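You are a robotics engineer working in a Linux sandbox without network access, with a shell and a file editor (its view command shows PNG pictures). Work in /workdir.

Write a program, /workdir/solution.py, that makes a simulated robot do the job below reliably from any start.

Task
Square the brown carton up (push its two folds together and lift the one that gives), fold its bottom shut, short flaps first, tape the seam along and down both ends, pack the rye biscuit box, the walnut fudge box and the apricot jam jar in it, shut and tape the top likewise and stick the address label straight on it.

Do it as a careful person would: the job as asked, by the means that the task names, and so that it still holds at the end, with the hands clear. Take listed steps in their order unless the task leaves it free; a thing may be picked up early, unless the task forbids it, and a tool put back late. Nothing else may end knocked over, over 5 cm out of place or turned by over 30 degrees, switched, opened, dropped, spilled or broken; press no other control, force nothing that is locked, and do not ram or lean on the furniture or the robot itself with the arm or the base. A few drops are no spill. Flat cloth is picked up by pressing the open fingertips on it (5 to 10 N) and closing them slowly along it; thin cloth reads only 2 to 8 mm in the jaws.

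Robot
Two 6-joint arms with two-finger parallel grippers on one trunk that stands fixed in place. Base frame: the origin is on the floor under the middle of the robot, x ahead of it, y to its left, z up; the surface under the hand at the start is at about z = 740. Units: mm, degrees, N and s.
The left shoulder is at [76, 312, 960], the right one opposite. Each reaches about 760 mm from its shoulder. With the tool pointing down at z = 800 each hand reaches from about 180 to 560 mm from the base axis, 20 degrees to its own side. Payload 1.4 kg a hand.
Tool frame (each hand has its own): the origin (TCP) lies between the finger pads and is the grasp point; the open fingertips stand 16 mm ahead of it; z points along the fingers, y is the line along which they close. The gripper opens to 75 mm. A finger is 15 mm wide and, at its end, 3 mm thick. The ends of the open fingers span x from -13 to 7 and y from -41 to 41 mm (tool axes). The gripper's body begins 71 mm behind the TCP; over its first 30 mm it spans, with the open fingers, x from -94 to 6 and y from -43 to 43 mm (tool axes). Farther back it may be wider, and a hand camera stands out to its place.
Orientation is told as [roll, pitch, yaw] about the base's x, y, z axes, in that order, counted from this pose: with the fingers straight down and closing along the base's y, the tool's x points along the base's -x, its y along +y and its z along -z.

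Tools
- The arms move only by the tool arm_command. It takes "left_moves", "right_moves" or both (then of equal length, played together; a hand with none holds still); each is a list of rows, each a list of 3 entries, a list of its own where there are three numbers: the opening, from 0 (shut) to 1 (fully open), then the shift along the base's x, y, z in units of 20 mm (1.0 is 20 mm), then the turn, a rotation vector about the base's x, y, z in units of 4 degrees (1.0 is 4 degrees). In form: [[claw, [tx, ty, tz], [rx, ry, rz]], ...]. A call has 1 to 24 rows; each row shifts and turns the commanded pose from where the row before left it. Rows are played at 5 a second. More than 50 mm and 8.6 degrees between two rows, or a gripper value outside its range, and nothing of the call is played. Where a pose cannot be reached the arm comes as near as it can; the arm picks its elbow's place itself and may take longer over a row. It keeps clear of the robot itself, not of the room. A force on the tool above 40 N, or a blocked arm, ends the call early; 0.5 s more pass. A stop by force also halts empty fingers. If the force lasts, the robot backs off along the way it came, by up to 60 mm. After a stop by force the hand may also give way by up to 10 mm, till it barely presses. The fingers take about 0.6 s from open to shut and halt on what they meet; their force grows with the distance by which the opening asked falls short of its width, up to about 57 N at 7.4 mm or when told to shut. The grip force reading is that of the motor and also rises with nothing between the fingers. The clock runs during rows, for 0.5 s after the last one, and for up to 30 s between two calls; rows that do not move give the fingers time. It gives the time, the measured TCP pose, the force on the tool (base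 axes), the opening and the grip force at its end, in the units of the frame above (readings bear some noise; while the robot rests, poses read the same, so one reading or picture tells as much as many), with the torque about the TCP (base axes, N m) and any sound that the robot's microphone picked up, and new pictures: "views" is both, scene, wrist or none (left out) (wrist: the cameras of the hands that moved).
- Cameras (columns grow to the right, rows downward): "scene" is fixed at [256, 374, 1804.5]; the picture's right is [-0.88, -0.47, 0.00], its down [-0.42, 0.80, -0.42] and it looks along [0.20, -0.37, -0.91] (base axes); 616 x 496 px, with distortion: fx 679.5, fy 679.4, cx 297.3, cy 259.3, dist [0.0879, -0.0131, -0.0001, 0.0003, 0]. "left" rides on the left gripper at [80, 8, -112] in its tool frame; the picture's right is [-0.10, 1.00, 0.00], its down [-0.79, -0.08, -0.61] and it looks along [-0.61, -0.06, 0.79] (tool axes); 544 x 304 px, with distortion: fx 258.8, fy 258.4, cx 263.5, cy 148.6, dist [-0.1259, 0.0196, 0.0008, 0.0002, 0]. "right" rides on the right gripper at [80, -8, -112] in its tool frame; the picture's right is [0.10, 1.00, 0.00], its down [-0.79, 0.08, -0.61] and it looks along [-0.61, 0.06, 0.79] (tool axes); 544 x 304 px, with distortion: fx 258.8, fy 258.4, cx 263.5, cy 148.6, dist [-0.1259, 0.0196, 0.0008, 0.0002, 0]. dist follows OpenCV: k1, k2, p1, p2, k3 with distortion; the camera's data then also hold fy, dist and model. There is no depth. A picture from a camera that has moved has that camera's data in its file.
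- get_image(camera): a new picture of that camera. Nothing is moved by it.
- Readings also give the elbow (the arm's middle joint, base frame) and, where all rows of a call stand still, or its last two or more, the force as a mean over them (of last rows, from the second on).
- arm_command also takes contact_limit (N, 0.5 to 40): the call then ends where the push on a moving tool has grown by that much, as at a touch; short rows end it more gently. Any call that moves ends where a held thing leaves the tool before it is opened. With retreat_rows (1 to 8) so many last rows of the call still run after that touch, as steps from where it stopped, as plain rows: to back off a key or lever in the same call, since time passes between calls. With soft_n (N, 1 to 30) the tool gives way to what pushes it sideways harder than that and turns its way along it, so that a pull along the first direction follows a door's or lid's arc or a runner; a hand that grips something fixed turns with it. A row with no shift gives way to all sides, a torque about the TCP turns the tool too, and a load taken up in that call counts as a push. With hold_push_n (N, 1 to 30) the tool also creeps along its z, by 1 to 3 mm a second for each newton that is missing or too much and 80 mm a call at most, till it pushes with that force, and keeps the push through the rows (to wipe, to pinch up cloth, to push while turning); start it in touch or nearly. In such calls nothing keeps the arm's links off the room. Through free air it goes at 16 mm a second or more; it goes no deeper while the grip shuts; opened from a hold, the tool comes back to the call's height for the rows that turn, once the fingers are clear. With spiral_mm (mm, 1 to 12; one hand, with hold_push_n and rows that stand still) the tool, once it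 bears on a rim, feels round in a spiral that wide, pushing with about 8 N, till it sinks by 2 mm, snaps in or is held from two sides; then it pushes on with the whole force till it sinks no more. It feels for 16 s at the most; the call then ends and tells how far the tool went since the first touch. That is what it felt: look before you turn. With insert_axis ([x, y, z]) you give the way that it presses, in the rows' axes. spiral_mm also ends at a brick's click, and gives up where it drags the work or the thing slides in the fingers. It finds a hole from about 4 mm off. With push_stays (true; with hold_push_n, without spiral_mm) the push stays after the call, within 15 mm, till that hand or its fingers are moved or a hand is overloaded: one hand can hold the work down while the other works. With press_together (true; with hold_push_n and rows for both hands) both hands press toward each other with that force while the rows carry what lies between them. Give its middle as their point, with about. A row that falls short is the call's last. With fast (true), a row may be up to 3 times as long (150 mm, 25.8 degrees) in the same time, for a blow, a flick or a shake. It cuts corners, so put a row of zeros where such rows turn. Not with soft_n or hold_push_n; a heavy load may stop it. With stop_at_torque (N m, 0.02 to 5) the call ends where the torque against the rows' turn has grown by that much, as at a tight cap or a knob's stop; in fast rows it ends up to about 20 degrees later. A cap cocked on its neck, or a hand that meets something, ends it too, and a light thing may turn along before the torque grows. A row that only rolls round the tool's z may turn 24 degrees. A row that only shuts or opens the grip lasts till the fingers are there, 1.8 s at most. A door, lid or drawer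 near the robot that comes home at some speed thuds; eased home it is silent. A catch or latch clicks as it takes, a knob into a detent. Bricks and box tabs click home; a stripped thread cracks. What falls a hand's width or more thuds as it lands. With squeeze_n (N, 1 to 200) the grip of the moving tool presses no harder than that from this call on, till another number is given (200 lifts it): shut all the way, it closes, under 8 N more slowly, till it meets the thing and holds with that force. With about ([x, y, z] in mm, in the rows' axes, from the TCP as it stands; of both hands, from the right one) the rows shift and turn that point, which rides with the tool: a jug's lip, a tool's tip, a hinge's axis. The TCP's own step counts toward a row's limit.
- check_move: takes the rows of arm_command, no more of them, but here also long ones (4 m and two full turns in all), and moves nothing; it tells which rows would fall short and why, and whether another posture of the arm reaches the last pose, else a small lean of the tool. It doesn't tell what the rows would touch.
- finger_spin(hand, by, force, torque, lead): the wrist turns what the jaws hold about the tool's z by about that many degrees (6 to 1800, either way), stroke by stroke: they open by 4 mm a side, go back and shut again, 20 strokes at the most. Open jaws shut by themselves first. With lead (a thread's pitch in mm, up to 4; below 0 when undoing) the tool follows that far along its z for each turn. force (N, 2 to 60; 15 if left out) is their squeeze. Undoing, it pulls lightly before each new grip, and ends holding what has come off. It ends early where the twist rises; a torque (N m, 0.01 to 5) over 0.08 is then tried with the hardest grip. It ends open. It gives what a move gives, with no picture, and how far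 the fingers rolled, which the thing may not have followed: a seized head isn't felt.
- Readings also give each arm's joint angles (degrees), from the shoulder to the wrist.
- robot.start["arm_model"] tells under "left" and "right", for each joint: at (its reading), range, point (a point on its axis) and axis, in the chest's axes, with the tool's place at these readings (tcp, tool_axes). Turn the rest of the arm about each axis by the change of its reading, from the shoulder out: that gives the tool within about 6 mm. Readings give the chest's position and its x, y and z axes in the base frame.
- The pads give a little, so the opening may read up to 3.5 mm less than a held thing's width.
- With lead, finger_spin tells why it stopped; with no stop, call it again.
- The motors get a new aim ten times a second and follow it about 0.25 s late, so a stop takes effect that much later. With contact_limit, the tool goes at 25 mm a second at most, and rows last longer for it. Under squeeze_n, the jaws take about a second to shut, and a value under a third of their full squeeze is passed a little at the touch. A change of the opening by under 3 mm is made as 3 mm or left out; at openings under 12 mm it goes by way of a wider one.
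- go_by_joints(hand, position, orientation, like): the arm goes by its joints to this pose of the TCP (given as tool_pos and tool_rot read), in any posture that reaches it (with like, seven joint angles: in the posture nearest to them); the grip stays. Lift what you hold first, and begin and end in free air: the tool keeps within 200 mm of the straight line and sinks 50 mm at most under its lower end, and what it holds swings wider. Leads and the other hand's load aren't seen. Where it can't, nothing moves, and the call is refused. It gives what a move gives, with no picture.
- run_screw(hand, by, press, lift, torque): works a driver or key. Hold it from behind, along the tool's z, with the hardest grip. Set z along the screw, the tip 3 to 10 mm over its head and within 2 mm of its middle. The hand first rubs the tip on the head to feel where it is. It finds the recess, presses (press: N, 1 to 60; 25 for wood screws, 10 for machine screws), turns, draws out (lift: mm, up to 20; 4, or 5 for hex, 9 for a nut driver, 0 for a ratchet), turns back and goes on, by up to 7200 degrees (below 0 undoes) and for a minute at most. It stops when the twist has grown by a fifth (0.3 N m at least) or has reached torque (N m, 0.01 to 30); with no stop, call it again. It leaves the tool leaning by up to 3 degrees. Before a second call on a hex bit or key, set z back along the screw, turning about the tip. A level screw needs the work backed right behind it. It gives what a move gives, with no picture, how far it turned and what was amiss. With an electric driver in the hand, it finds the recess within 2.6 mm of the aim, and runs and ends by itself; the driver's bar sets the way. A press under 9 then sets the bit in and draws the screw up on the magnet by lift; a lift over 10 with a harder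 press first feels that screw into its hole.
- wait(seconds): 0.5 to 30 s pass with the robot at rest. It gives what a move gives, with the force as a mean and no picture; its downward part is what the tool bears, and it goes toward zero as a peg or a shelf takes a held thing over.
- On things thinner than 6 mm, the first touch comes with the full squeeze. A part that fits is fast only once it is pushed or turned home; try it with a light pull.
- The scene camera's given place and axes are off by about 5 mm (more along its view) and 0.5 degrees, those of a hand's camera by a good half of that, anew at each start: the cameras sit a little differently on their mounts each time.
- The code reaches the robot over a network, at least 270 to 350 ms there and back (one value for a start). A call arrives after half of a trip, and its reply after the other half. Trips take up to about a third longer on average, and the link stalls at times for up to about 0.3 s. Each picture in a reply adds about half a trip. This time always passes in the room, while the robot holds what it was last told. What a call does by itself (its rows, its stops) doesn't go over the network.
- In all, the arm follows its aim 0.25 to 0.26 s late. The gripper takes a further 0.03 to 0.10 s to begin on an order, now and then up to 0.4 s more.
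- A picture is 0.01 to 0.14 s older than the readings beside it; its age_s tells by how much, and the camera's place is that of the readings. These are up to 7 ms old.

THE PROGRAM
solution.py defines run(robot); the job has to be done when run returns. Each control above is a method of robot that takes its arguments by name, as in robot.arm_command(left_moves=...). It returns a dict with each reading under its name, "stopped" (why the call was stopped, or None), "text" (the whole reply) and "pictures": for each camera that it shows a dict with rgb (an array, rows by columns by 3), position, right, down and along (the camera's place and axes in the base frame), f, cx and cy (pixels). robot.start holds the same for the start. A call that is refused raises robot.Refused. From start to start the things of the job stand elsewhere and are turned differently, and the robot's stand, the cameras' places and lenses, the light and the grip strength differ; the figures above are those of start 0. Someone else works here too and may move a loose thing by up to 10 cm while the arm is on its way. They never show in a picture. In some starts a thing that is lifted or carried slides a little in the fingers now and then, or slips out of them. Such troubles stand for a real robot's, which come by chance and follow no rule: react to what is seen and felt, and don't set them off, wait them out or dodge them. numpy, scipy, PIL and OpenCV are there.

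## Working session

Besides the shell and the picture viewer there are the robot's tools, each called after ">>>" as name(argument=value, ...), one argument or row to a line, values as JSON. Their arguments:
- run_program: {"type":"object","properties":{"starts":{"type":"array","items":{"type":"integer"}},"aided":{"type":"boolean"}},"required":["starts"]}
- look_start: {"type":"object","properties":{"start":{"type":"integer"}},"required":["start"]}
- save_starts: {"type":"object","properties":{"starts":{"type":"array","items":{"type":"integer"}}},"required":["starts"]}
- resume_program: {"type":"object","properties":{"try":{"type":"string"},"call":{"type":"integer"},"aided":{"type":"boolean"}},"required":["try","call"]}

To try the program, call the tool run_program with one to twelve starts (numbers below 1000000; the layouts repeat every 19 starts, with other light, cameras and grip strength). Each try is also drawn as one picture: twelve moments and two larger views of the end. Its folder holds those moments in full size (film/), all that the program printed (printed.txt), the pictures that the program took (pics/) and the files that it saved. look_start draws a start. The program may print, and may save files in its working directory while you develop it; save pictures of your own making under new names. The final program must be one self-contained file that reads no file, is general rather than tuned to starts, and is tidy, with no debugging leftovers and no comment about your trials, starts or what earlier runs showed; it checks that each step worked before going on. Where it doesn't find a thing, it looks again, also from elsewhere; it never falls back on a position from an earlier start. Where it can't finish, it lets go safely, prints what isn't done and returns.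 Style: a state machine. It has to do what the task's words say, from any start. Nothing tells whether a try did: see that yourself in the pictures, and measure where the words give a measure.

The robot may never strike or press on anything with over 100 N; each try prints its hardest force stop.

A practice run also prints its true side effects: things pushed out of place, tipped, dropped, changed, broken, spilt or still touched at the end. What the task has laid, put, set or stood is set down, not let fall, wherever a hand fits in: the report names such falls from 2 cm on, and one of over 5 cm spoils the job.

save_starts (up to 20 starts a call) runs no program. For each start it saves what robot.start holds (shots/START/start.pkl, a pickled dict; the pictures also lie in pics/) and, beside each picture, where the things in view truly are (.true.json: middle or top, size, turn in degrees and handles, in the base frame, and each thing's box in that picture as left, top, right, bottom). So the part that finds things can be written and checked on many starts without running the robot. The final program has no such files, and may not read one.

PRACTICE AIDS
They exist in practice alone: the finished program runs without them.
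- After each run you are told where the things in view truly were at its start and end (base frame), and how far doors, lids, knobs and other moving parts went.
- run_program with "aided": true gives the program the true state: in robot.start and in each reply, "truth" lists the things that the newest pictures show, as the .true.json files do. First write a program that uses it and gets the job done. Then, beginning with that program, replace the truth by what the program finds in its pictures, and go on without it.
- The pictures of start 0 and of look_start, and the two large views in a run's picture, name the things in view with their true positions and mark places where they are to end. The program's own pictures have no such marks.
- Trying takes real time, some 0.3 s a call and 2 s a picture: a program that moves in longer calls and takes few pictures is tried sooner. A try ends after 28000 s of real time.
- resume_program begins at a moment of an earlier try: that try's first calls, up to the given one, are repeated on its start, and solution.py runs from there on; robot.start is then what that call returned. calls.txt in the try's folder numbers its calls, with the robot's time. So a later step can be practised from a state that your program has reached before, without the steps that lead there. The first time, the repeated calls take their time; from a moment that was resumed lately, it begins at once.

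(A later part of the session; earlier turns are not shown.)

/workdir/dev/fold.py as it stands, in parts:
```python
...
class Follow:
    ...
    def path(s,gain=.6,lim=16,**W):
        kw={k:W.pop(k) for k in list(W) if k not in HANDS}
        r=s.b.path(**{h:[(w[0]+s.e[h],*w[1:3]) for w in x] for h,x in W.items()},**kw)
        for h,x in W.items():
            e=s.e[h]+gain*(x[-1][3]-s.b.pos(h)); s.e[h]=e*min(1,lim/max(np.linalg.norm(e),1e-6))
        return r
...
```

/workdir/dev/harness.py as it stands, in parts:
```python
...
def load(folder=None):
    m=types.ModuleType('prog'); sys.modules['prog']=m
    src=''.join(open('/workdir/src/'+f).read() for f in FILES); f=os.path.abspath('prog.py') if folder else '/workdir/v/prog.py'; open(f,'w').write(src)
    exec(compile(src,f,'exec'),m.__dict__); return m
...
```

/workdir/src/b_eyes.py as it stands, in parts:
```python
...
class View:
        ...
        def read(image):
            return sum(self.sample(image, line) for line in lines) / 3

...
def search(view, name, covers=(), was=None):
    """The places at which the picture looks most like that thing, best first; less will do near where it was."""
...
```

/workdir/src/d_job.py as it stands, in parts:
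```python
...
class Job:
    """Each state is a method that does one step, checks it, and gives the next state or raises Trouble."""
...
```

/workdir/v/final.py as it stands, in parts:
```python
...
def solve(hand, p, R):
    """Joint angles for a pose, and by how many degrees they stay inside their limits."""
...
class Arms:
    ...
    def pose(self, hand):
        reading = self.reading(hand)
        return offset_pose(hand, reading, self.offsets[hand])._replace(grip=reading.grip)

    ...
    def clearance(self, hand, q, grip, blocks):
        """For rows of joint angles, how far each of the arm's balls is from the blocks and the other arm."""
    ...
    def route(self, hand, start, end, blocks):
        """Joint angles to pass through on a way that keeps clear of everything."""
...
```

```bash
cd /workdir; ls runs/155_start190/pics | tail -12; ls runs/155_start185/pics | head -5;  ls runs/155_start185/film; cat dev/harness.py; grep -n "def \|^class " src/b_eyes.py src/c_poses.py
```

```text
344_scene.json
344_scene.png
346_left.json
346_left.png
348_right.json
348_right.png
351_scene.json
351_scene.png
353_left.json
353_left.png
355_right.json
355_right.png
000_left.json
000_left.png
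000_right.json
000_right.png
000_scene.json
00_0s.png
01_24s.png
02_56s.png
03_84s.png
04_115s.png
05_146s.png
06_189s.png
07_242s.png
08_294s.png
09_374s.png
10_401s.png
11_474s.png
"""development only: runs src/* with truth logging, a watchdog and saved states"""
import sys,os,signal,pickle,time,types,json,traceback,glob,numpy as np
np.set_printoptions(precision=1,suppress=True,linewidth=220)
FILES=('a_arms.py','b_eyes.py','c_poses.py','d_job.py')
def load(folder=None):
    m=types.ModuleType('prog'); sys.modules['prog']=m
    src=''.join(open('/workdir/src/'+f).read() for f in FILES); f=os.path.abspath('prog.py') if folder else '/workdir/v/prog.py'; open(f,'w').write(src)
    exec(compile(src,f,'exec'),m.__dict__); return m
def I(v): return '('+','.join('-' if np.isnan(x) else str(int(round(x))) for x in v)+')'
class Spy:
    def __init__(s,r): s.r=r; s.start=r.start; s.Refused=r.Refused; s.n=0; s.T={}; s.fresh=set(); s.last=r.start; s.log=[]; s.take(r.start)
    def take(s,x):
        if 'left_tool_pos' in x: s.last=x
        if x.get('truth'):
            for t in x['truth']: s.T[t['name'].replace('brown carton ','')]=t
            s.fresh={t['name'].replace('brown carton ','') for t in x['truth']}
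        return x
    def __getattr__(s,k):
        f=getattr(s.r,k)
        def g(**kw):
            if s.n>3000: raise SystemExit
            x=f(**kw); s.n+=1
            odd=[l for l in x['text'].split('\n') if l and not l.startswith(('time_s','left_','right_','chest','stops so far')) and 'joints allow' not in l and not l.startswith('heard: rip') and 'as much as was asked' not in l and not ('left the tool' in l and 'right hand' in l and kw.get('right_moves',[[1]])[-1][0]==0 and x['right_finger_gap']<10 and x['right_finger_gap']>1)]
            if k!='get_image' and odd and odd!=['heard: snap']: print(f'   [{s.n}]',[(l[:6]+l[l.index('would meet'):] if 'would meet' in l else l)[:90] for l in odd])
            return s.take(x)
        return g
def watchdog(t):
    def boom(*a): traceback.print_stack(a[1]); print('WATCHDOG'); sys.stdout.flush(); os._exit(1)
    try: signal.signal(signal.SIGVTALRM,boom); signal.setitimer(signal.ITIMER_VIRTUAL,t)
    except Exception as e: print('no watchdog',e)
NAMES={'flat carton':'brown carton','gun':'red tape gun','feeder':'label feeder'}
def true_state(P,T,fresh,name):
    """what the world's state of that name should be"""
    nan=np.nan; now=lambda k:T[k]['now'] if k in fresh else nan
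    if name in P.RIM:
        F=[f'{x} {name} flap' for x in (('left','right','back','front') if name=='bottom' else ('right','left','back','front'))]
        ang=[T[k]['now'] for k in ('left wall','right wall') if k in fresh]+[180-T[k]['now'] for k in ('back wall',) if k in fresh]
        if 'brown carton' not in fresh: return np.full(8,nan)
        c=T['brown carton']; sk=(ang[0]-90 if ang else 0)*(1 if name=='bottom' else -1); seam=(c['yaw']+180)%360 if name=='bottom' else c['yaw']%360
        m=np.array(c['centre'])+P.seam_axes(seam)@[P.sin(sk),P.cos(sk),0]*76
        return np.array([*m[:2],seam,sk if ang else nan,*map(now,F)])
    if name=='label':
        if 'address label' not in fresh: return np.full(5,nan)
        L=T['address label']; az=L['yaw']+90; return np.r_[L['centre']+P.heading(az,L['tilt'])*52.5,az,L['tilt']]
    k='brown carton' if 'carton' in name else NAMES.get(name,name)
    if k not in T: return np.full(5 if name=='lying carton' else 3,nan)
    o=[*T[k]['centre'][:2],T[k]['yaw']]
    return np.array(o+[now('right wall'),now('back bottom flap')] if name=='lying carton' else o)
def key(x): return '%.1f_%.0f_%.0f'%(x['time_s'],x['left_tool_pos'][0],x['right_tool_pos'][1])
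class Dev:
    """a job with the truth printed beside what it believes"""
    def __init__(s,robot,resume=None,cpu=1500,spy=(),loud=False):
        s.loud=loud
        watchdog(cpu); s.P=P=load('.'); s.r=r=Spy(robot); s.t0=time.time(); s.views=[]
        if robot.start['time_s']>0:
            num=lambda f:np.array([float(v) for v in f.split('_')[-3:]]); me=num(key(robot.start))
            hits=[f for f in sorted(glob.glob('/workdir/runs/*/state_*_*_*.pkl')) if (np.abs(num(f[:-4])-me)<(1.2,2.1,2.1)).all()]
            if not hits:
                for f in sorted(glob.glob('/workdir/runs/110*/state_*.pkl')):
                    if key(pickle.load(open(f,'rb'))['job'].arms.reply)==key(robot.start): hits=[f]; break
            hits.sort(key=lambda f:(f.split('/')[-2],os.path.getmtime(f)))
            d=pickle.load(open(hits[-1],'rb')); s.j=j=d['job']; r.n=d['n']; r.T=d['T']; j.arms.robot=r
            new=P.Job(types.SimpleNamespace(start=dict(robot.start,pictures={'scene':s.pack(j.scene)[1]})))
            if 'todo' not in vars(j): j.todo=list(P.TASKS)[(0 if 'bottom' not in j.world.slots else 1 if j.end=='bottom' else 2+len(j.packed)):]
            for old,fresh in ((j,new),(j.arms,new.arms),(j.world,new.world)):
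                for k,v in vars(fresh).items(): vars(old).setdefault(k,v)
        else: s.j=j=P.Job(r)
        look,shoot,observe=P.Job.look,P.World.shoot,P.World.observe; s.seen=[]
        def looked(j,name,spread,views,*a,**k):
            s.seen=[]; before=j.world[name]; ok=look(j,name,spread,views,*a,**k); t=true_state(P,r.T,s.fresh,name); e=j.world[name]-t
            if len(t)==3: e[2]=P.wrap(e[2],180)*(name!=P.JAR)
            line=f' [{r.n}] look {name[:7]} {"%.2f"%ok if ok else "NO"} true{I(t)} err{I(e)} '+' '.join(s.seen[:6]); log.write(line+'\n')
            if s.loud or (not ok and j.state not in('square','find_carton')) or ok and np.nanmax(np.r_[0,np.abs(e[:2])])>30: print(line[:100])
            s.fresh=set(); s.views.append((r.n,name,spread,before,j.world[name],t,[s.pack(v) for v in views])); return ok
        s.shots=[]
        def shot(w,c): v=shoot(w,c); s.fresh|=r.fresh; s.shots=s.shots[-5:]+[v]; return v
        def observed(w,v,names,trial=False,**k):
            o=observe(w,v,names,trial,**k)
            if not trial: s.seen.append(v.camera[0]+'%d/%d'%o[names[0]])
            return o
        play=P.Arms.play; log=open('log.txt','w')
        def played(a,tracks,**k):
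            try: return play(a,tracks,**k)
            finally:
                M,o=(j.rim().axes,j.rim().middle) if j.end in j.world.things else (np.eye(3),0)
                log.write(f'{r.n} {j.state[:9]} t{a.reply["time_s"]:.0f}'+''.join(f' |{h[0]} {I((a.pose(h).p-o)@M)} e{I((a.pose(h).p-a.goal(h).p)@M)} F{I(a.force(h)@M)} g{a.gap(h):.0f}' for h in tracks)+' '+' '.join(l[7:] for l in a.reply['text'].split('\n') if l.startswith('heard')).replace('rip, ','')+(s.peek() if j.state in spy else '')+'\n'); log.flush()
        P.Arms.play=played
        lar=P.Job.look_at_roller
        def rolled(j): s.seen=[]; w=j.world; b=(w.mean.copy(),w.cov.copy(),dict(w.slots),list(w.things),w.fixed,j.end,tuple(j.arms.pose('right'))); o=lar(j); pickle.dump((b,[s.pack(v) for v in s.shots[-2:]],s.peek()),open(f'roller_{r.n}.pkl','wb')); log.write(f' [{r.n}] slip {I(o)} {s.peek()}\n'); return o
        P.Job.look_at_roller=rolled
        share=P.View.share
        def shared(v,stuff,pts):
            o=share(v,stuff,pts)
            if len(o)<20: log.write(f' [{r.n}] share {stuff} {np.round(o*100,1)}\n'); s.views.append((r.n,'share',stuff,pts,(v.eye,v.R),None,[s.pack(v)]))
            return o
        P.View.share=shared
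        s.fresh=set(); P.Job.look,P.World.shoot,P.World.observe=looked,shot,observed
    @staticmethod
    def pack(v): return (v.camera,dict(position=v.told.p,right=v.told.R[:,0],down=v.told.R[:,1],along=v.told.R[:,2],f=v.K[0,0],fy=v.K[1,1],cx=v.K[0,2],cy=v.K[1,2],dist=v.dist,rgb=v.rgb),{h:tuple(x) for h,x in v.readings.items()})
    def peek(s):
        j,P,r=s.j,s.P,s.r; r.get_image(camera='scene'); o=' ##'; T=r.T; A=j.arms
        if j.state in('stand_up','set_upright','turn_over') and 'brown carton' in r.fresh:
            k=P.Rim('bottom',*j.place); c=np.array(T['brown carton']['centre']); o=f' ## at{I((c-k.middle*(1,1,0))@k.axes)} tilt{T["brown carton"].get("tilt")} '+str({n[:12]:round(T[n]['now']) for n in r.fresh if 'now' in T[n] and abs(T[n]['now'])>4 and ('bottom' in n or j.state=='stand_up')})
            if 'inside' in r.fresh: o+=' up'+I(((T['inside']['top']-c)@k.axes))
            return o
        if j.end not in j.world.things: return ''
        t=true_state(P,T,r.fresh,j.end); k=j.rim()
        if not np.isnan(t[0]): s.rim=P.Rim(j.end,*t[:3]); o+=' box'+I(np.r_[(s.rim.middle-k.middle)@k.axes[:,:2],t[2]-k.seam,t[3:]])
        k=getattr(s,'rim',k)
        if j.state=='turn_over' and 'inside' in r.fresh: c=np.array(T['brown carton']['centre']); u=(T['inside']['top']-c)@k.axes; o=f' ## swing {P.atan2(u[0],-u[2]):.0f} side {u[1]:.0f} at{I((c-k.middle*(1,1,0))@k.axes)}'
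        if j.state in('pack','pick_goods'): o=' ##'+''.join(f' {n[0]}'+I(np.r_[(T[n]['centre']-k.middle*(1,1,0)-(0,0,740))@k.axes,P.wrap(T[n]['yaw']-k.seam,180)]) for n in P.GOODS if n in r.fresh)
        if 'label' in j.state and 'address label' in r.fresh: L=T['address label']; o+=' label'+I(np.r_[(L['centre']-k.middle)@k.axes,P.wrap(L['yaw']+90-k.seam,180),L['tilt'],np.array(L['foot_top_z'])-848])
        elif A.load['right'] and 'red tape gun' in r.fresh:
            g=T['red tape gun']; h=A.pose('right'); g0=P.gun_grip(np.zeros(3),np.eye(3)); Rg=h.R@g0.R.T; mine=h.p-Rg@g0.p; c=np.array(g['centre'])
            Rg=P.turn(np.degrees(np.cross(P.unit(Rg@[-94,-17,0]),P.unit(g['handles'][0]-c))))@Rg; ro=c+Rg@P.ROLLER
            o+=' roller'+I((ro-k.middle)@k.axes)+' off'+I((ro-mine)@Rg)+' ax'+I(np.degrees(P.held_gun(h)[1][:,2]@k.axes)[::2])
        return o
    def keep(s):
        a=s.j.arms; reply=a.reply; a.robot=None; a.reply={k:v for k,v in reply.items() if k not in('pictures','truth')}
        try: pickle.dump(dict(job=s.j,n=s.r.n,T=s.r.T),open(f'state_{s.r.n}_{key(s.r.last)}.pkl','wb'))
        finally: a.robot=s.r; a.reply=reply
    def tell(s,tag='',name=None):
        """the true state from a new scene picture"""
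        j=s.j; P=s.P; r=s.r; r.get_image(camera='scene'); name=name or [k for k in j.world.things if k in P.RIM or 'carton' in k][0]
        o=f' [{r.n}] {tag} true{I(true_state(P,r.T,r.fresh,name))}'
        if name in P.RIM:
            k=j.rim(); o+=''.join(f' {h[0]}{I((j.arms.pose(h).p-k.middle)@k.axes)}F{I(j.arms.force(h)@k.axes)}' for h in P.HANDS)
        print(o)
    def run(s,until=(),most=60,troubles=6):
        j=s.j; P=s.P; s.troubles=0; s.states=open('states.txt','w')
        try:
            for _ in range(most):
                if j.state=='done' or j.state in until or (j.state,j.end) in until: break
                st=j.state; j.step(); s.keep()
                if j.state=='recover':
                    print('  TROUBLE',s.r.n,s.peek()); s.troubles+=1
                    if s.troubles>troubles: break
                if st=='tape' and not j.taped: print('  not whole',end=' ')
                s.states.write(f'{s.r.n} {j.state}; '); s.states.flush()
                if s.loud or j.state in('true_up','refold','set_upright','recover','square'): print(f'{s.r.n} {j.state};',end=' ')
        except P.Trouble as e: print('TROUBLE',j.state,repr(e)[:200],traceback.extract_tb(e.__traceback__)[-3:][0].line[:70]); s.tell()
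        finally: print('todo',j.todo,f'{time.time()-s.t0:.0f}s cpu {time.process_time():.0f}'); pickle.dump(s.views,open('views.pkl','wb'))
src/b_eyes.py:22:class View:
src/b_eyes.py:28:    def __init__(self, camera, picture, readings, tints, load=0):
src/b_eyes.py:45:    def table_colour(self, colour):
src/b_eyes.py:55:    def inside(self, uv, border=1):
src/b_eyes.py:58:    def project(self, points):
src/b_eyes.py:68:    def rays(self, uv):
src/b_eyes.py:73:    def like(self, stuff):
src/b_eyes.py:79:    def sample(image, uv):
src/b_eyes.py:83:    def share(self, stuff, points):
src/b_eyes.py:87:    def uncovered(self, blocks):
src/b_eyes.py:98:    def plan(self, image, height, covers=()):
src/b_eyes.py:104:    def cast(self, rays, blocks):
src/b_eyes.py:117:    def outline(self, blocks):
src/b_eyes.py:147:    def evidence(self, uv, normal, inner, outer, reach):
src/b_eyes.py:153:        def read(image):
src/b_eyes.py:171:def points_on(blocks, owner, place):
src/b_eyes.py:176:def fit_edges(view, model, mean, cov, random):
src/b_eyes.py:198:        def under(table, shifts):
src/b_eyes.py:216:def looking(hand, eye, target, roll):
src/b_eyes.py:240:def standing(blocks):
src/b_eyes.py:244:def carton(skew, upper, lower):
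src/b_eyes.py:266:def flat_carton():
src/b_eyes.py:275:def seam_axes(seam):
src/b_eyes.py:279:def lying_carton(x, y, yaw, angle, flap):
src/b_eyes.py:285:def upright_carton(end):
src/b_eyes.py:291:def carton_on_end(x, y, opening):
src/b_eyes.py:331:def search(view, name, covers=(), was=None):
src/b_eyes.py:359:def search_outline(view, model, state, covers):
src/b_eyes.py:378:class World:
src/b_eyes.py:381:    def __init__(self, arms):
src/b_eyes.py:392:    def __getitem__(self, name):
src/b_eyes.py:395:    def spread(self, name):
src/b_eyes.py:398:    def put(self, name, value, spread):
src/b_eyes.py:409:    def loosen(self, name, spread):
src/b_eyes.py:413:    def belief(self):
src/b_eyes.py:416:    def believe(self, belief):
src/b_eyes.py:421:    def forget(self, *names):
src/b_eyes.py:425:    def without(self, *names):
src/b_eyes.py:433:    def blocks(self, *but):
src/b_eyes.py:436:    def shoot(self, camera):
src/b_eyes.py:441:    def aim(self, view):
src/b_eyes.py:460:    def update(self, slopes, cov, change, cov_after):
src/b_eyes.py:465:    def observe(self, view, names, trial=False):
src/b_eyes.py:473:        def parts(x):
src/b_eyes.py:476:        def seen(x):
src/b_eyes.py:487:    def count_edges(self, name, views):
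src/b_eyes.py:490:    def locate(self, view, name, spread=(10, 10, 6)):
src/b_eyes.py:515:    def touch_table(self, hand, highest):
src/b_eyes.py:527:    def measure_fingertips(self, hand, views):
src/b_eyes.py:550:    def settle(self):
src/c_poses.py:8:def touching(hand, point, R, force, grip=0, tip=None):
src/c_poses.py:14:def gun_grip(roller, axes, grip=0):
src/c_poses.py:19:def held_gun(hand):
src/c_poses.py:30:def gun_balls():
src/c_poses.py:36:def lying_gun(place, lift=0):
src/c_poses.py:42:def gun_pinch(place, pitch, lift=0, grip=0):
src/c_poses.py:48:def gun_turning(start, end):
src/c_poses.py:50:    def roll(yaw):
src/c_poses.py:56:def goods_grip(name, place, swing, lean=0, lift=0, grip=1):
src/c_poses.py:64:def tipping(name, x, y, yaw, swing, lean):
src/c_poses.py:73:class Sleeve:
src/c_poses.py:76:    def __init__(self, x, y, yaw, along=0, tilts=((0, 30), (0, 30))):
src/c_poses.py:84:    def edge(self, hand, R):
src/c_poses.py:87:    def finger(self, hand, u, z, force=0):
src/c_poses.py:94:    def beside(self, out, heights):
src/c_poses.py:97:    def squeezed(self, angle, force, heights):
src/c_poses.py:103:    def on_top(self, hand):
src/c_poses.py:107:    def pressing(self, z, forces=None):
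src/c_poses.py:113:    def astride(self, angle, shift, press=0, out=0):
src/c_poses.py:120:    def opened(self, angle, shift):
src/c_poses.py:125:def upper_hinge(x, y, yaw, angle):
src/c_poses.py:130:def flap_pinch(hinge, azimuth, angle, grip=0, reach=52):
src/c_poses.py:136:def scooping(hinge, azimuth, dip):
src/c_poses.py:140:    def tip_at(finger, out, up, gap):
src/c_poses.py:149:def label_pinch(point, azimuth, dip, gap=0):
src/c_poses.py:155:def peeling(x, y, yaw, dip, shy=0):
src/c_poses.py:162:def crease(angle, reach):
src/c_poses.py:167:class Rim:
src/c_poses.py:170:    def __init__(self, end, x, y, seam, skew=0):
src/c_poses.py:175:    def at(self, s, o, z):
src/c_poses.py:178:    def way(self, s, o, z):
src/c_poses.py:181:    def flap(self, name, angle, reach, along, gap):
src/c_poses.py:192:    def from_near(self, dip, roll=0):
src/c_poses.py:195:    def from_right(self, dip, roll=0):
src/c_poses.py:198:    def tipped(self, tilt, last_angle, lift=0):
src/c_poses.py:203:    def spreading(self, out, z, force=0):
src/c_poses.py:210:    def on_near(self, angle, gap=0, effort=1):
src/c_poses.py:216:    def on_creased(self, angle, gap=0):
src/c_poses.py:221:    def behind_near(self, gap, z=-18, force=0):
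src/c_poses.py:226:    def on_far(self, angle, reach, along, gap=0, grip=1):
src/c_poses.py:232:    def folding_near(self, angle, gap=0):
src/c_poses.py:236:    def folding_far(self, angle, gap=0):
src/c_poses.py:241:    def fork(self, z, roll=0, force=0):
src/c_poses.py:247:    def pinch_right(self, angle, grip=0, back=0):
src/c_poses.py:252:    def pinch_top(self, angle, grip=0, back=0):
src/c_poses.py:257:    def pinch_left(self, angle, grip=0, back=0, lower=3):
src/c_poses.py:264:    def on_left(self, angle, gap=0, force=0, reach=58, along=50):
src/c_poses.py:269:    def on_right(self, angle, gap=0, force=None):
src/c_poses.py:276:    def holding(self, z, force=0, o=0, grip=.8):
src/c_poses.py:280:    def holding_aside(self, gap, force=0):
src/c_poses.py:284:    def taping(self, s, z, lean, along=0, up=0, slip=np.zeros(3)):
src/c_poses.py:291:    def on_label(self, s, gap=0, force=0, aside=0):
src/c_poses.py:296:    def dabbing(self, s, aside=0):
src/c_poses.py:299:    def between(self, s, z, gap=0, force=0, weight=0):
src/c_poses.py:307:    def inside(self, s, o, z, dip, tilt=0):
```

>>> save_starts(
  starts=[185,190],
)

```text
shots/185: start.pkl, pics/000_scene.true.json, pics/000_right.true.json, pics/000_left.true.json
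shots/190: start.pkl, pics/000_scene.true.json, pics/000_right.true.json, pics/000_left.true.json
```

```bash
cd /workdir; cat > /tmp/t185.py <<'E'
import sys,pickle,types,numpy as np
sys.path.insert(0,'/workdir/dev')
from harness import *
P=load()
st=pickle.load(open('/workdir/shots/185/start.pkl','rb'))
r=types.SimpleNamespace(start=st,Refused=KeyError)
j=P.Job(r); a=j.arms
for h in P.HANDS:
    p=a.pose(h); print(h,p.p,st[h+'_tool_rot'],P.solve(h,p.p,p.R),st[h+'_joint angles'],j.parks[h].p,P.solve(h,*j.parks[h][:2]))
    q=np.array([P.solve(h,x.p,x.R)[0] for x in (p,j.parks[h])])
    c=a.clearance(h,q,1,P.UNKNOWN); print(c.min(1),c.argmin(1))
    for k in range(3):
        try: print(a.route(h,p,j.parks[h],P.UNKNOWN))
        except P.Trouble as e: print(e)
E
timeout 100 python3 /tmp/t185.py; sed -n 20,260p src/b_eyes.py
```

```text
left [315.5 327.3 980. ] [0.4, 0.4, -0.2] (array([-4.9,  6.5, 97.8, 76.1, 90.4, -5.1]), np.float64(11.921798849957014)) [-4.9, 6.5, 0.0, 97.8, 76.0, 90.5, -5.2] [110. 580. 955.] (array([-79.9,  12.5,  96.4,  71.1,  90. ,   0.1]), np.float64(16.862767056954922))
[42. 42.] [48 48]
[[ -4.9   6.5  97.8  76.1  90.4  -5.1]
 [-79.9  12.5  96.4  71.1  90.    0.1]]
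[[ -4.9   6.5  97.8  76.1  90.4  -5.1]
 [-79.9  12.5  96.4  71.1  90.    0.1]]
[[ -4.9   6.5  97.8  76.1  90.4  -5.1]
 [-79.9  12.5  96.4  71.1  90.    0.1]]
right [270.3 -45.9 956.6] [-0.1, -0.4, 0.3] (array([45.2, 19.2, 87.3, 73.3, 90.4, 44.9]), np.float64(14.72698397418641)) [45.1, 19.2, 0.0, 87.4, 73.2, 90.3, 44.9] [ 270. -520.  955.] (array([-46.2,  16.8,  90.9,  72.3,  90. ,  -1.2]), np.float64(15.711092380231761))
[42. 42.] [48 48]
[[ 45.2  19.2  87.3  73.3  90.4  44.9]
 [-46.2  16.8  90.9  72.3  90.   -1.2]]
[[ 45.2  19.2  87.3  73.3  90.4  44.9]
 [-46.2  16.8  90.9  72.3  90.   -1.2]]
[[ 45.2  19.2  87.3  73.3  90.4  44.9]
 [-46.2  16.8  90.9  72.3  90.   -1.2]]


class View:
    """A picture, its camera, and the arms' readings when it was taken.

    tints collects the table's colour in that camera's pictures.
    """

    def __init__(self, camera, picture, readings, tints, load=0):
        self.camera, self.readings = camera, readings
        self.play = (.5, .02) if camera == 'scene' else vec(.8, .25) * max(1, load / 3.5 - 1)
        self.told = Pose(vec(*picture['position']), np.column_stack([picture[k] for k in ('right', 'down', 'along')]))
        self.eye, self.R = self.told[:2]
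        self.K = np.array([[picture['f'], 0, picture['cx']],
                           [0, picture.get('fy', picture['f']), picture['cy']], [0, 0, 1.]])
        self.dist = vec(*picture.get('dist', [0] * 5))
        self.rgb = np.asarray(picture['rgb'])
        self.hands, self.hidden, self.maps = readings, [], {}
        self.smooth = cv2.GaussianBlur(self.rgb.astype(np.float32), (0, 0), .8) + 6
        red, green, blue = np.moveaxis(np.log(self.smooth), -1, 0)
        colour = np.stack([np.log(self.smooth.mean(2)), red - blue, red + blue - 2 * green], -1)
        tints.append(self.table_colour(colour))
        usual = np.median(tints, 0)
        self.colour = (colour - usual - X * np.clip(tints[-1][0] - usual[0], -.25, .25)).astype(np.float32)

    def table_colour(self, colour):
        grid = np.mgrid[200:700:8, -600:600:8].reshape(2, -1).T
        uv = self.project(np.column_stack([grid, np.full(len(grid), TABLE)]))
        uv = uv[self.inside(uv)].astype(int)
        seen = colour[uv[:, 1], uv[:, 0]] if len(uv) > 300 else colour.reshape(-1, 3)
        light = seen[seen[:, 0] > np.percentile(seen[:, 0], 90) - .6]
        if (light[:, 0] < 5.52).mean() > .1:
            light = light[light[:, 0] < 5.52]
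        return np.median(light[light[:, 1] < np.percentile(light[:, 1], 12) + .2], 0)

    def inside(self, uv, border=1):
        return ((uv > border) & (uv < vec(*self.rgb.shape[1::-1]) - 1 - border)).all(-1)

    def project(self, points):
        local = (points - self.eye) @ self.R
        x, y = np.moveaxis(local[..., :2] / np.maximum(local[..., 2:], 1e-3), -1, 0)
        k1, k2, p1, p2, k3 = self.dist
        r = np.minimum(x * x + y * y, 3)
        bent = np.stack([x * k + 2 * p1 * x * y + p2 * (r + 2 * x * x),
                         y * k + 2 * p2 * x * y + p1 * (r + 2 * y * y)], -1)
        return np.where((r < 3)[..., None], bent * np.diag(self.K)[:2] + self.K[:2, 2], -1e4)

    def rays(self, uv):
        flat = cv2.undistortPointsIter(uv.reshape(-1, 1, 2), self.K, self.dist, None, None, (3, 20, 1e-7))
        rays = np.column_stack([flat.reshape(-1, 2), np.ones(len(flat))]) @ self.R.T
        return rays / norm(rays)[:, None]

    def like(self, stuff):
        if stuff not in self.maps:
            self.maps[stuff] = STUFFS[stuff](*np.moveaxis(self.colour, -1, 0)).astype(np.float32)
        return self.maps[stuff]

    @staticmethod
    def sample(image, uv):
        uv = uv.astype(np.float32)
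        return cv2.remap(image, uv[..., 0], uv[..., 1], cv2.INTER_LINEAR, borderMode=cv2.BORDER_REPLICATE)

    def share(self, stuff, points):
        """How much the picture looks like that stuff at the points, as a mean over each row of them."""
        return self.sample(self.like(stuff), self.project(points)).mean(-1)

    def uncovered(self, blocks):
        """1 where the picture shows none of the blocks."""
        mask = np.ones(self.rgb.shape[:2], np.uint8)
        signs = np.array([(i, j, k) for i in (1, -1) for j in (1, -1) for k in (1, -1)])
        for b in blocks:
            local = (b.mid + (signs * b.half) @ b.axes.T - self.eye) @ self.R
            if local[:, 2].max() > 15:
                uv = local[:, :2] / np.maximum(local[:, 2:], 15) * np.diag(self.K)[:2] + self.K[:2, 2]
                cv2.fillConvexPoly(mask, cv2.convexHull(uv.astype(np.int32)), 0)
        return mask.astype(np.float32)

    def plan(self, image, height, covers=()):
        """The image as seen from straight above at that height, and where it is valid."""
        uv = self.project(np.dstack([PLAN, np.full(PLAN.shape[:2], height)]))
        valid = self.inside(uv) * self.sample(self.uncovered(self.hidden + list(covers)), uv)
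        return self.sample(image, uv), valid.astype(np.float32)

    def cast(self, rays, blocks):
        """The first block that each ray meets (-1 for none), how far off it is and its normal there."""
        mid, axes, half = stacked(blocks)
        origin = np.einsum('bi,bij->bj', self.eye - mid, axes)
        way = (rays @ axes.transpose(1, 0, 2).reshape(3, -1)).reshape(len(rays), -1, 3)
        way = np.where(np.abs(way) < 1e-9, 1e-9, way)
        near, far = -origin / way - half / np.abs(way), -origin / way + half / np.abs(way)
        depth = near.max(2)
        depth = np.where((depth < far.min(2)) & (depth > 0), depth, 1e9)
        first, each = depth.argmin(1), np.arange(len(rays))
        normal = axes[first, :, near[each, first].argmax(1)]
        return np.where(depth[each, first] < 1e9, first, -1), depth[each, first], normal

    def outline(self, blocks):
        """Samples on the edges that show: their block, place on it, outward normal and the stuff behind."""
        samples = []
        for i, b in enumerate(blocks):
            scale = self.K[0, 0] / max(norm(b.mid - self.eye), 60)
            for k, middle in EDGES if b.stuff in STUFFS else ():
                count = min(int(2 * b.half[k] * scale / 7 + .5), 24)
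                samples += [(i, k, *(middle + np.eye(3)[k] * ((2 * j + 1) / count - 1))) for j in range(count)]
        samples = np.array(samples).reshape(-1, 5)
        owner, along, place = samples[:, 0].astype(int), samples[:, 1].astype(int), samples[:, 2:]
        points = points_on(blocks, owner, place)
        uv, depth = self.project(points), norm(points - self.eye)
        tangent = self.project(points + stacked(blocks)[1][owner, :, along]) - uv
        keep = self.inside(uv, 3) & (norm(tangent) * depth / self.K[0, 0] > .3)
        owner, place, uv, depth, tangent = (a[keep] for a in (owner, place, uv, depth, tangent))
        if not len(owner):
            return owner, place, uv, owner
        normal = tangent[:, ::-1] * (1, -1) / norm(tangent)[:, None]
        everything = blocks + self.hidden
        (a, depth_a, face_a), (b, depth_b, face_b) = (
            self.cast(self.rays(uv + s * .25 * normal), everything) for s in (-1, 1))
        flip = depth_b < depth_a
        normal[flip] *= -1
        a, b = np.where(flip, b, a), np.where(flip, a, b)
        stuffs = np.array([each.stuff for each in everything] + [''])
        mine = ((a == owner) | (b == owner)) & (np.abs(np.minimum(depth_a, depth_b) - depth) < 4)
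        shows = (np.abs(depth_a - depth_b) > 3) | (np.abs((face_a * face_b).sum(1)) < .8) | (stuffs[a] != stuffs[b])
        keep = mine & shows & (stuffs[a] == stuffs[owner])
        return owner[keep], place[keep], normal[keep], stuffs[b][keep]

    def evidence(self, uv, normal, inner, outer, reach):
        """For each sample and half pixel along its normal: how much an edge of its kind shows there."""
        steps = np.arange(-reach - 3, reach + 3.1, .5)[None, :, None]
        tangent = normal[:, ::-1] * (1, -1)
        lines = [uv[:, None] + steps * normal[:, None] + k * tangent[:, None] for k in (-2, 0, 2)]

        def read(image):
            return sum(self.sample(image, line) for line in lines) / 3

        rgb = read(self.smooth)
        change = rgb[:, 8:-4] - rgb[:, 4:-8]
        red, green, blue = np.moveaxis(2 * change / (rgb[:, 8:-4] + rgb[:, 4:-8]), -1, 0)
        slope = np.sqrt((red + green + blue) ** 2 / 9 + 1.5 * (red - blue) ** 2 + .7 * (red + blue - 2 * green) ** 2)
        steep = norm(change)
        peak = ramp(steep / (cv2.dilate(steep, np.ones((1, 7), np.uint8)) + 1e-6), .75, 1)
        edge = peak * slope ** 2 / (slope ** 2 + .11 ** 2)
        for stuff in set(inner):
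            like = read(self.like(stuff))
            within, beyond = np.maximum(like[:, 1:-11], like[:, 3:-9]), like[:, 12:]
            fits = np.where((outer == stuff)[:, None], .6 * np.maximum(beyond, .4), 1 - .8 * beyond)
            edge = np.where((inner == stuff)[:, None], edge * within * fits, edge)
        return edge * self.inside(lines[1][:, 6:-6], 2)


def points_on(blocks, owner, place):
    mid, axes, half = stacked(blocks)
    return mid[owner] + np.einsum('nij,nj->ni', axes[owner], place * half[owner])


def fit_edges(view, model, mean, cov, random):
    """Fits the edges of model(x) to the picture, from many starts and from coarse to fine.

    Gives x, its covariance, and for each edge sample its block and whether it was found.
    """
    root, size = np.linalg.cholesky(cov), len(mean)
    best = np.zeros(size)
    for stage in range(3):
        x = mean + root @ best
        blocks = model(x)
        owner, place, normal, outer = view.outline(blocks)
        if not len(owner):
            return mean, cov, owner, owner > 0
        uv = view.project(points_on(blocks, owner, place))
        nudged = [view.project(points_on(model(x + .01 * column), owner, place)) for column in root.T]
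        slopes = np.clip(np.column_stack([((near - uv) * normal).sum(1) * 100 for near in nudged]), -99, 99)
        spread = np.percentile(norm(slopes), 80)
        reach = int(np.clip(spread * .6 / stage, 5, 14) if stage else np.clip(2.5 * spread, 6, 60))
        edge = view.evidence(uv, normal, np.array([b.stuff for b in blocks])[owner], outer, reach)
        steps, each = np.arange(-reach, reach + .1, .5), np.arange(len(owner))
        tries = best + np.vstack([np.zeros(size), random.normal(size=(40, size)) * (.2 / stage if stage else 1)])

        def under(table, shifts):
            column = np.clip(np.rint((shifts + reach) * 2).astype(int), 0, len(steps) - 1)
            return table[each, column] * (np.abs(shifts) <= reach)

        for blur in [s for s in (9, 6, 4, 4, 2.5, 2.5, 1.6, 1.6, 1, 1, 1) if s <= reach / 2.5]:
            mass, moment = (gaussian_filter1d(e, 2 * blur, mode='constant') * blur * 2.1 for e in (edge, edge * steps))
            shifts = (tries - best) @ slopes.T
            near = under(mass, shifts)
            weight = near / (near + .3) / (2.5 * max(blur / 2, 1)) ** 2
            information = (slopes.T * weight[:, None]) @ slopes + np.eye(size)
            pull = (weight * (under(moment / (mass + 1e-6), shifts) - shifts)) @ slopes - tries
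            tries = tries + np.linalg.solve(information, pull[..., None])[..., 0]
        near = under(mass, (tries - best) @ slopes.T)
        winner = np.argmax(np.log(np.minimum(near, 1) + .3).sum(1) / 3 - (tries ** 2).sum(1) / 2)
        best = tries[winner]
    return mean + root @ best, root @ np.linalg.inv(information[winner]) @ root.T, owner, near[winner] > .3


def looking(hand, eye, target, roll):
    """The tool pose that puts the hand's camera at eye and shows the target just past the fingertips."""
    side = SIDE[hand]
    camera = frame(vec(-.43, -.04 * side, .93), x=vec(-.1 * side, 1, 0))
    along = unit(target - eye)
    R = rot(along, roll) @ frame(along, x=np.cross(along, Z + .01 * X)) @ camera.T
    return Pose(eye - R @ vec(80, 8 * side, -112), R)


# ---------------------------------------------------------------- what is in the room

LONG, WIDE, FLAP = 101., 77., 75.  # from the carton's middle to its hinges; the flaps' length
RIM = {'bottom': 922., 'top': 848.}  # height of the long hinges with that end up
GOODS = {'rye biscuit box': (115, 55, 40), 'walnut fudge box': (105, 52, 36), 'apricot jam jar': (54, 54, 50)}
RYE, FUDGE, JAR = GOODS
COLOURS = {RYE: 'blue', FUDGE: 'yellow', JAR: 'yellow'}
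ON_END = {name: f'{name} on end' for name in (RYE, FUDGE)}
ROLLER = vec(141.5, -50.5, 0)  # from the middle of the gun
HANDLE = vec(-175, 33.5, -5)  # where the hand holds the gun, from the roller
GUN = drum((38, 8, 2), 54, 49, 'roll') + [block((-83, -17, 0), (138, 21, 28), 'red')]
LABEL = vec(0, -30, 75)  # from the foot of the feeder
LEAFLET = [block((0, 76, 128), (450, 40, 305), 'white', rot(X, -27)), block((0, 115, 30), (430, 160, 60), 'white')]


def standing(blocks):
    return lambda x, y, yaw: moved(blocks, vec(x, y, TABLE), rot(Z, yaw))


def carton(skew, upper, lower):
    """Walls and flaps about the carton's middle, in the axes: near end, left side, up.

    The flaps come in the order near, far, left, right; None leaves them out.
    """
    across = vec(sin(skew), cos(skew), 0)
    blocks = []
    walls = ((X * LONG, across * WIDE, 4), (-X * LONG, across * WIDE, 4),
             (across * WIDE, X * LONG, 0), (-across * WIDE, X * LONG, 0))
    for i, (mid, half, lower_by) in enumerate(walls):
        out = np.cross(unit(half), Z)
        out *= np.sign(out @ mid)
        height = 53 - lower_by
        blocks.append(sheet(mid - half - Z * height, 2 * half, Z * 2 * height))
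        for up, angles in ((Z, upper), (-Z, lower)):
            if angles is not None:
                along = half - unit(half) * 2
```

View /workdir/runs/155_start190/pics/351_scene.png

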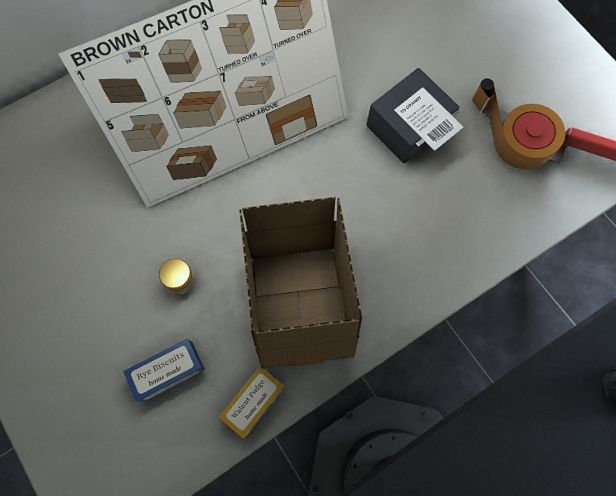

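```bash
cd /workdir; grep -n "def " src/d_job.py | sed -n 28,120p | tr '\n' ' '; python3 - <<'E'
import re
s=open('/workdir/src/d_job.py').read()
for n in ('place_carton','turn_over','find_carton','look_at_carton','set_upright','recover'):
    m=re.search(r'    def '+n+r'\(.*?(?=\n    def |\n    # ---)',s,re.S)
    print(m[0] if m else n+' none')
E
sed -n 283,377p src/b_eyes.py; sed -n 488,514p src/b_eyes.py
```

```text
301:    def later_room(self, place): 304:    def roomier_place(self, place): 308:        def clear(x, y, yaw): 313:        def merit(goal): 331:    def clear_goods(self, poses, blocks): 335:            def spare(place, name=name): 342:    def make_room(self): 376:    def feel_table(self, sleeve): 392:    def fold_gives(self, sleeve, heights): 396:        def misses(poses): 399:        def span(): 402:        def span_after(*steps): 428:    def square(self): 462:    def overbend(self): 467:        def plan(shift): 468:            def steps(*stance): 505:    def work_steps(self, rim): 519:    def choose_place(self, end): 523:        def spare(place): 538:    def stand_up(self): 579:    def view_carton(self, spread): 590:    def is_askew(self, least): 594:    def place_carton(self): 614:    def draw_carton(self): 626:    def true_up(self): 646:    def set_flaps(self, *angles): 649:    def spread(self): 663:    def fold_short(self): 698:    def look_at_carton(self, spread): 703:    def fold_long(self): 736:    def refold(self): 747:    def hold_flaps(self): 760:    def gun_room(self, places): 766:        def merit(pitch): 773:    def choose_rest(self, home): 777:        def merit(place): 788:    def grip_gun(self, pose_at): 801:    def lay_gun(self, place): 815:    def turn_gun(self): 821:    def return_gun(self): 832:    def fetch_gun(self): 843:    def look_at_roller(self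): 851:        def tape_at(lengths, widths): 862:    def tape(self): 866:        def along(steps, shares=(0, .7, 0), **options): 872:        def unroll(*stretches, **options): 904:    def set_gun_down(self): 917:    def put_gun_down(self): 921:    def regrip_gun(self): 930:    def check_seam(self): 948:    def swing_over(self, start, end, height): 961:    def turning_place(self): 966:        def merit(shift): 974:    def leave_upright(self, rim): 980:    def turn_over(self): 991:    def set_upright(self): 1003:    def goods_stance(self, name, places, leans=(0,)): 1007:        def merit(swing, lean): 1016:    def grip_goods(self, name, *stance): 1034:    def check_held(self, name): 1039:    def shift_goods(self, name, spare): 1044:        def merit(shift): 1062:    def lies_inside(self, name): 1072:    def next_goods(self): 1075:    def pick_goods(self): 1094:    def pack(self): 1115:    def set_goods_down(self): 1124:    def put_goods_back(self): 1131:    def find_goods(self): 1155:    def lay_flat(self): 1160:        def merit(stance): 1180:    def packed(self, name): 1187:    def shows_paper(self, view, spots): 1191:    def label_over_flap(self, view): 1195:    def take_label(self): 1226:    def lay_label(self): 1270:    def press_label(self): 1291:    def find_label(self): 1303:    def draw_back(self, hand): 1319:    def recover(self): 1326:    def find_carton(self): 1358:    def stop(self):     def place_carton(self):
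        """Draws the carton by its left flap to the place that was chosen."""
        arms, world = self.arms, self.world
        self.view_carton((14, 14, 5, 4, 3, 3, 8, 3))
        self.tick(TASKS[0])
        self.tries['seen', self.end] += 1
        state = world[self.end]
        off = state[:3] - self.place
        if min(state[4:6]) > 70 and min(state[6:]) > 30:
            return 'refold'
        if self.is_askew(-1.7):
            return 'true_up'
        if norm(off[:2]) < 10 and abs(off[2]) < 2.5 or self.tries['drawn', self.end] >= 3:
            self.tries['drawn', self.end] = 0
            return 'turn_gun' if self.gun_home is None else 'spread'
        self.draw_carton()
        arms.jaws('left', .5)
        arms.move(left=self.rim().pinch_top(0, .5, 65), step=15)
        return 'place_carton'

    def turn_over(self):
        """Swings the carton onto its far end wall, and from there onto its bottom."""
        rim, goal = self.rim(), self.turning_place()
        for hand, pose in rim.between(45, 940, 40).items():
            self.travel(hand, pose)
        self.check_there(self.end, *HANDS)
        self.swing_over((rim, 45, 860), (goal, -29, 886), 945)
        self.end = 'top'
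        self.swing_over((goal, 8, 843), (goal, 0, 838), 900)
        return self.leave_upright(goal)

    def find_carton(self):
        """Finds out whether the carton is flat, lies open or stands, and where."""
        world = self.world
        known = {name: world[name] for name in CARTONS if name in world.slots}
        last = next((known[name] for name in CARTONS if name in world.things),
                    known.get('lying carton', known['flat carton']))
        self.park(*HANDS)
        world.forget(*CARTONS)
        upright = (14, 14, 5, 4, 3, 3, 8, 3)
        if TASKS[0] in self.todo:
            guesses = [('flat carton', last[:3], (12, 12, 5))]
            guesses += [('lying carton', (*last[:3], angle, 0), (12, 12, 5, 10, 8)) for angle in (30, 60, 88)]
            if self.failed in ('stand_up', 'place_carton'):
                guesses.append(('bottom', (*self.place, 0, 0, 0, 0, 0), upright))
        elif TASKS[1] not in self.todo and not self.tries['seen', 'top']:
            place = known.get('top', self.place)[:3]
            guesses = [('carton on end', place - heading(place[2] + way) * 42 + Z * way, (14, 14, 5))
                       for way in (0, 180)]
            guesses.append(('top', (*place, 0, 0, 0, 0, 0), upright) if self.end == 'top'
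                           else ('bottom', known['bottom'], (14, 14, 5, 2, 1, 1, 1, 1)))
        else:
            guesses = [(self.end, (*last[:3], *angles), (14, 14, 6, 6, 12, 12, 10, 10)) for angles in (
                (0, 0, 0, -5, -5), (-20, 0, 0, -5, -5), (0, 45, 45, -5, -5), (0, 88, 88, 50, 50), (0, 90, 90, 88, 88))]
        middle, views = vec(430, 30, 800), self.shots('scene')
        world.fixed, fixed = world.fixed + [block(middle, (440, 560, 410))], world.fixed
        try:
            views += [self.view_from(hand, middle + vec(-70, 270 * SIDE[hand], 360), middle) for hand in HANDS]
            self.park(*HANDS)
        finally:
            world.fixed = fixed
        return self.tell_carton(guesses, views)

    def look_at_carton(self, spread):
        if not self.look(self.end, spread, self.shots('scene', 'left')):
            raise Trouble('the carton is not to be seen')
        return self.rim()

    def set_upright(self):
        """Swings the carton onto its bottom where it has come to lie on an end wall."""
        goal, (x, y, opening) = self.turning_place(), self.world['carton on end']
        rim = Rim('top', x, y, goal.seam + wrap(opening - goal.seam, 180))
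        s = 46 * cos(opening - rim.seam)
        for hand, pose in rim.between(s, 940, 40).items():
            self.travel(hand, pose)
        self.check_there('carton on end', *HANDS)
        self.end = 'top'
        self.swing_over((rim, s, 843), (goal, 0, 838), 900)
        return self.leave_upright(goal)

    def recover(self):
        for hand in ('right',) if self.failed in ('fetch_gun', 'tape', 'regrip_gun') else HANDS:
            self.draw_back(hand)
        if self.failed == 'recover' or self.tries['failed', self.failed, self.end] > MOST_FAILURES:
            return 'stop'
        return RETRY.get(self.failed, self.failed)



def upright_carton(end):
    legs = (0, 0, 0, 0) if end == 'bottom' else None
    return lambda x, y, seam, skew, *flaps: moved(
        carton(skew, flaps, legs), vec(x, y, RIM[end] - 53), seam_axes(seam))


def carton_on_end(x, y, opening):
    axes = np.column_stack([Z, heading(opening - 90), heading(opening)])
    return moved(carton(0, (0, 0, 0, 0), (90, 90, 90, 90)), vec(x, y, TABLE + LONG + 2), axes)


MODELS = {
    'flat carton': standing(flat_carton()),
    'lying carton': lying_carton,
    'bottom': upright_carton('bottom'),
    'carton on end': carton_on_end,
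    'top': upright_carton('top'),
    RYE: standing([block((0, 0, 19.7), (113.5, 53.5, 39.4), 'blue')]),
    FUDGE: standing([block((0, 0, 17.7), (103.5, 50.5, 35.4), 'yellow')]),
    ON_END[RYE]: standing([block((0, 0, 57), (39.4, 53.5, 114), 'blue')]),
    ON_END[FUDGE]: standing([block((0, 0, 52), (35.4, 50.5, 104), 'yellow')]),
    JAR: standing(drum((0, 0, 44.5), 25.5, 10, 'gold') + drum((0, 0, 19), 24.5, 38, 'other')),
    'feeder': standing([block((0, 4, 37), (119, 109, 74), 'dark'), block(LABEL, (70, 105, .4), 'white')]),
    'label': lambda x, y, z, azimuth, dip: [block(vec(x, y, z) - heading(azimuth, dip) * 52.5, (70, .4, 105), 'white',
                                                  frame(heading(azimuth, dip), x=heading(azimuth - 90)))],
    'gun': standing(moved(GUN, Z * 29, np.eye(3))),
}
# For the search from above: the least score, the turns to try, and patches
# (stuff, height, middle, size, weight of the rim round it).
PATTERNS = {
    'flat carton': (.5, range(-140, -39, 5), [('card', 10, (75, 0), (350, 256), 1)]),
    'leaflet': (.52, range(-126, -53, 3), [('card', 42, (102, 21), (88, 58), 1), ('card', 46, (-98, 24), (84, 58), 1),
                                           ('card', 130, (-45, 66), (80, 56), .5)]),
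    'feeder': (.38, range(-140, -39, 10), [('dark', 65, (0, 4), (120, 110), .5), ('white', 75, (0, -20), (64, 80), 1)]),
    'gun': (.38, range(-60, 91, 6), [('roll', 45, (38, 8), (96, 96), .5), ('red', 56, (38, 8), (52, 52), .5),
                                     ('red', 35, (-83, -17), (139, 24), .5)]),
    RYE: (.36, range(-180, 0, 10), [('blue', 30, (30, 0), (58, 60), .3), ('blue', 30, (-30, 0), (58, 60), .3),
                                    ('white', 40, (0, 0), (90, 36), .3)]),
    FUDGE: (.3, range(-180, 0, 10), [('yellow', 28, (27, 0), (54, 57), .3), ('yellow', 28, (-27, 0), (54, 57), .3),
                                     ('white', 36, (0, 0), (82, 34), .3)]),
    ON_END[RYE]: (.45, range(-180, 0, 10), [('blue', 114, (0, 0), (40, 54), .8)]),
    ON_END[FUDGE]: (.45, range(-180, 0, 10), [('yellow', 104, (0, 0), (36, 51), .8)]),
    JAR: (.45, [0], [('gold', 48, (0, 0), (46, 46), 1.5), ('yellow', 48, (0, 0), (42, 42), 1.5)]),
}


def search(view, name, covers=(), was=None):
    """The places at which the picture looks most like that thing, best first; less will do near where it was."""
    least, yaws, patches = PATTERNS[name]
    plans = [view.plan(view.like(stuff), TABLE + height, covers) for stuff, height, *_ in patches]
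    half = int(max(norm(np.abs(mid) + vec(*size) / 2) for *_, mid, size, _ in patches) / PLAN_STEP) + 8
    grid = np.moveaxis(np.mgrid[-half:half + 1, -half:half + 1], 0, -1) * PLAN_STEP
    scores = []
    for yaw in yaws:
        score = 1
        for (like, valid), (*_, mid, size, rim_weight) in zip(plans, patches):
            out = (np.abs(grid @ rot(Z, yaw)[:2, :2] - mid) - vec(*size) / 2).max(-1)
            within, rim = out < 0, (out > 5) & (out < 20)
            kernel = within / within.sum() - rim_weight * rim / rim.sum()
            match = cv2.filter2D(like * valid, -1, kernel.astype(np.float32), borderType=cv2.BORDER_CONSTANT)
            score = score * np.maximum(match, 0) ** (1 / len(patches))
        scores.append(score)
    best, which = np.max(scores, 0), np.argmax(scores, 0)
    if was is not None:
        best = best * np.where(norm(PLAN - was[:2]) < 140, 2.2, 1)
    places = []
    for _ in range(3):
        i, j = np.unravel_index(best.argmax(), best.shape)
        if best[i, j] > least:
            places.append(vec(*PLAN[i, j], yaws[which[i, j]]))
        cv2.circle(best, (int(j), int(i)), 14, 0, -1)
    return places


def search_outline(view, model, state, covers):
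    """The state, shifted and turned to where the model's outline covers the most card."""
    height = np.mean([b.mid[2] for b in model(*state)])
    like, valid = view.plan(view.like('card'), height, covers)
    here = np.rint((state[:2] - PLAN[0, 0]) / PLAN_STEP).astype(int)
    best = (0, state)
    for by in range(-32, 33, 8):
        turned = state + by * np.eye(len(state))[2]
        within = 1 - view.plan(view.uncovered(model(*turned)), height)[0]
        within = cv2.getRectSubPix(within, (161, 161), (float(here[1]), float(here[0])))
        kernel = within - .5 * cv2.dilate(within, np.ones((11, 11)))
        match = cv2.filter2D((2 * like - 1) * valid, -1, kernel, borderType=cv2.BORDER_CONSTANT)
        match = cv2.getRectSubPix(match, (65, 65), (float(here[1]), float(here[0]))) * (1 - abs(by) / 800)
        if match.max() > best[0]:
            turned[:2] += (vec(*np.unravel_index(match.argmax(), match.shape)) - 32) * PLAN_STEP
            best = (match.max(), turned)
    return best[1]


        return np.sum([self.observe(view, [name], trial=True)[name] for view in views], 0)

    def locate(self, view, name, spread=(10, 10, 6)):
        """Looks for a thing where it was and wherever it seems to be; tells whether it was found."""
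        self.aim(view)
        known = name in self.things
        before = self.belief()
        places = [self[name]] if known else []
        if name in PATTERNS:
            places += search(view, name, self.blocks(name), *places)
        else:
            places.append(search_outline(view, MODELS[name], self[name], self.blocks(name)))
        best = (4, None)
        for place in places:
            self.put(name, place, spread)
            found, count = self.observe(view, [name], trial=True)[name]
            if found > .3 * count and found > best[0] * 1.1:
                best = (found, place)
        if best[1] is not None:
            self.put(name, best[1], spread)
            self.observe(view, [name])
        elif known:
            self.believe(before)
        else:
            self.forget(name)
        return best[1] is not None
```

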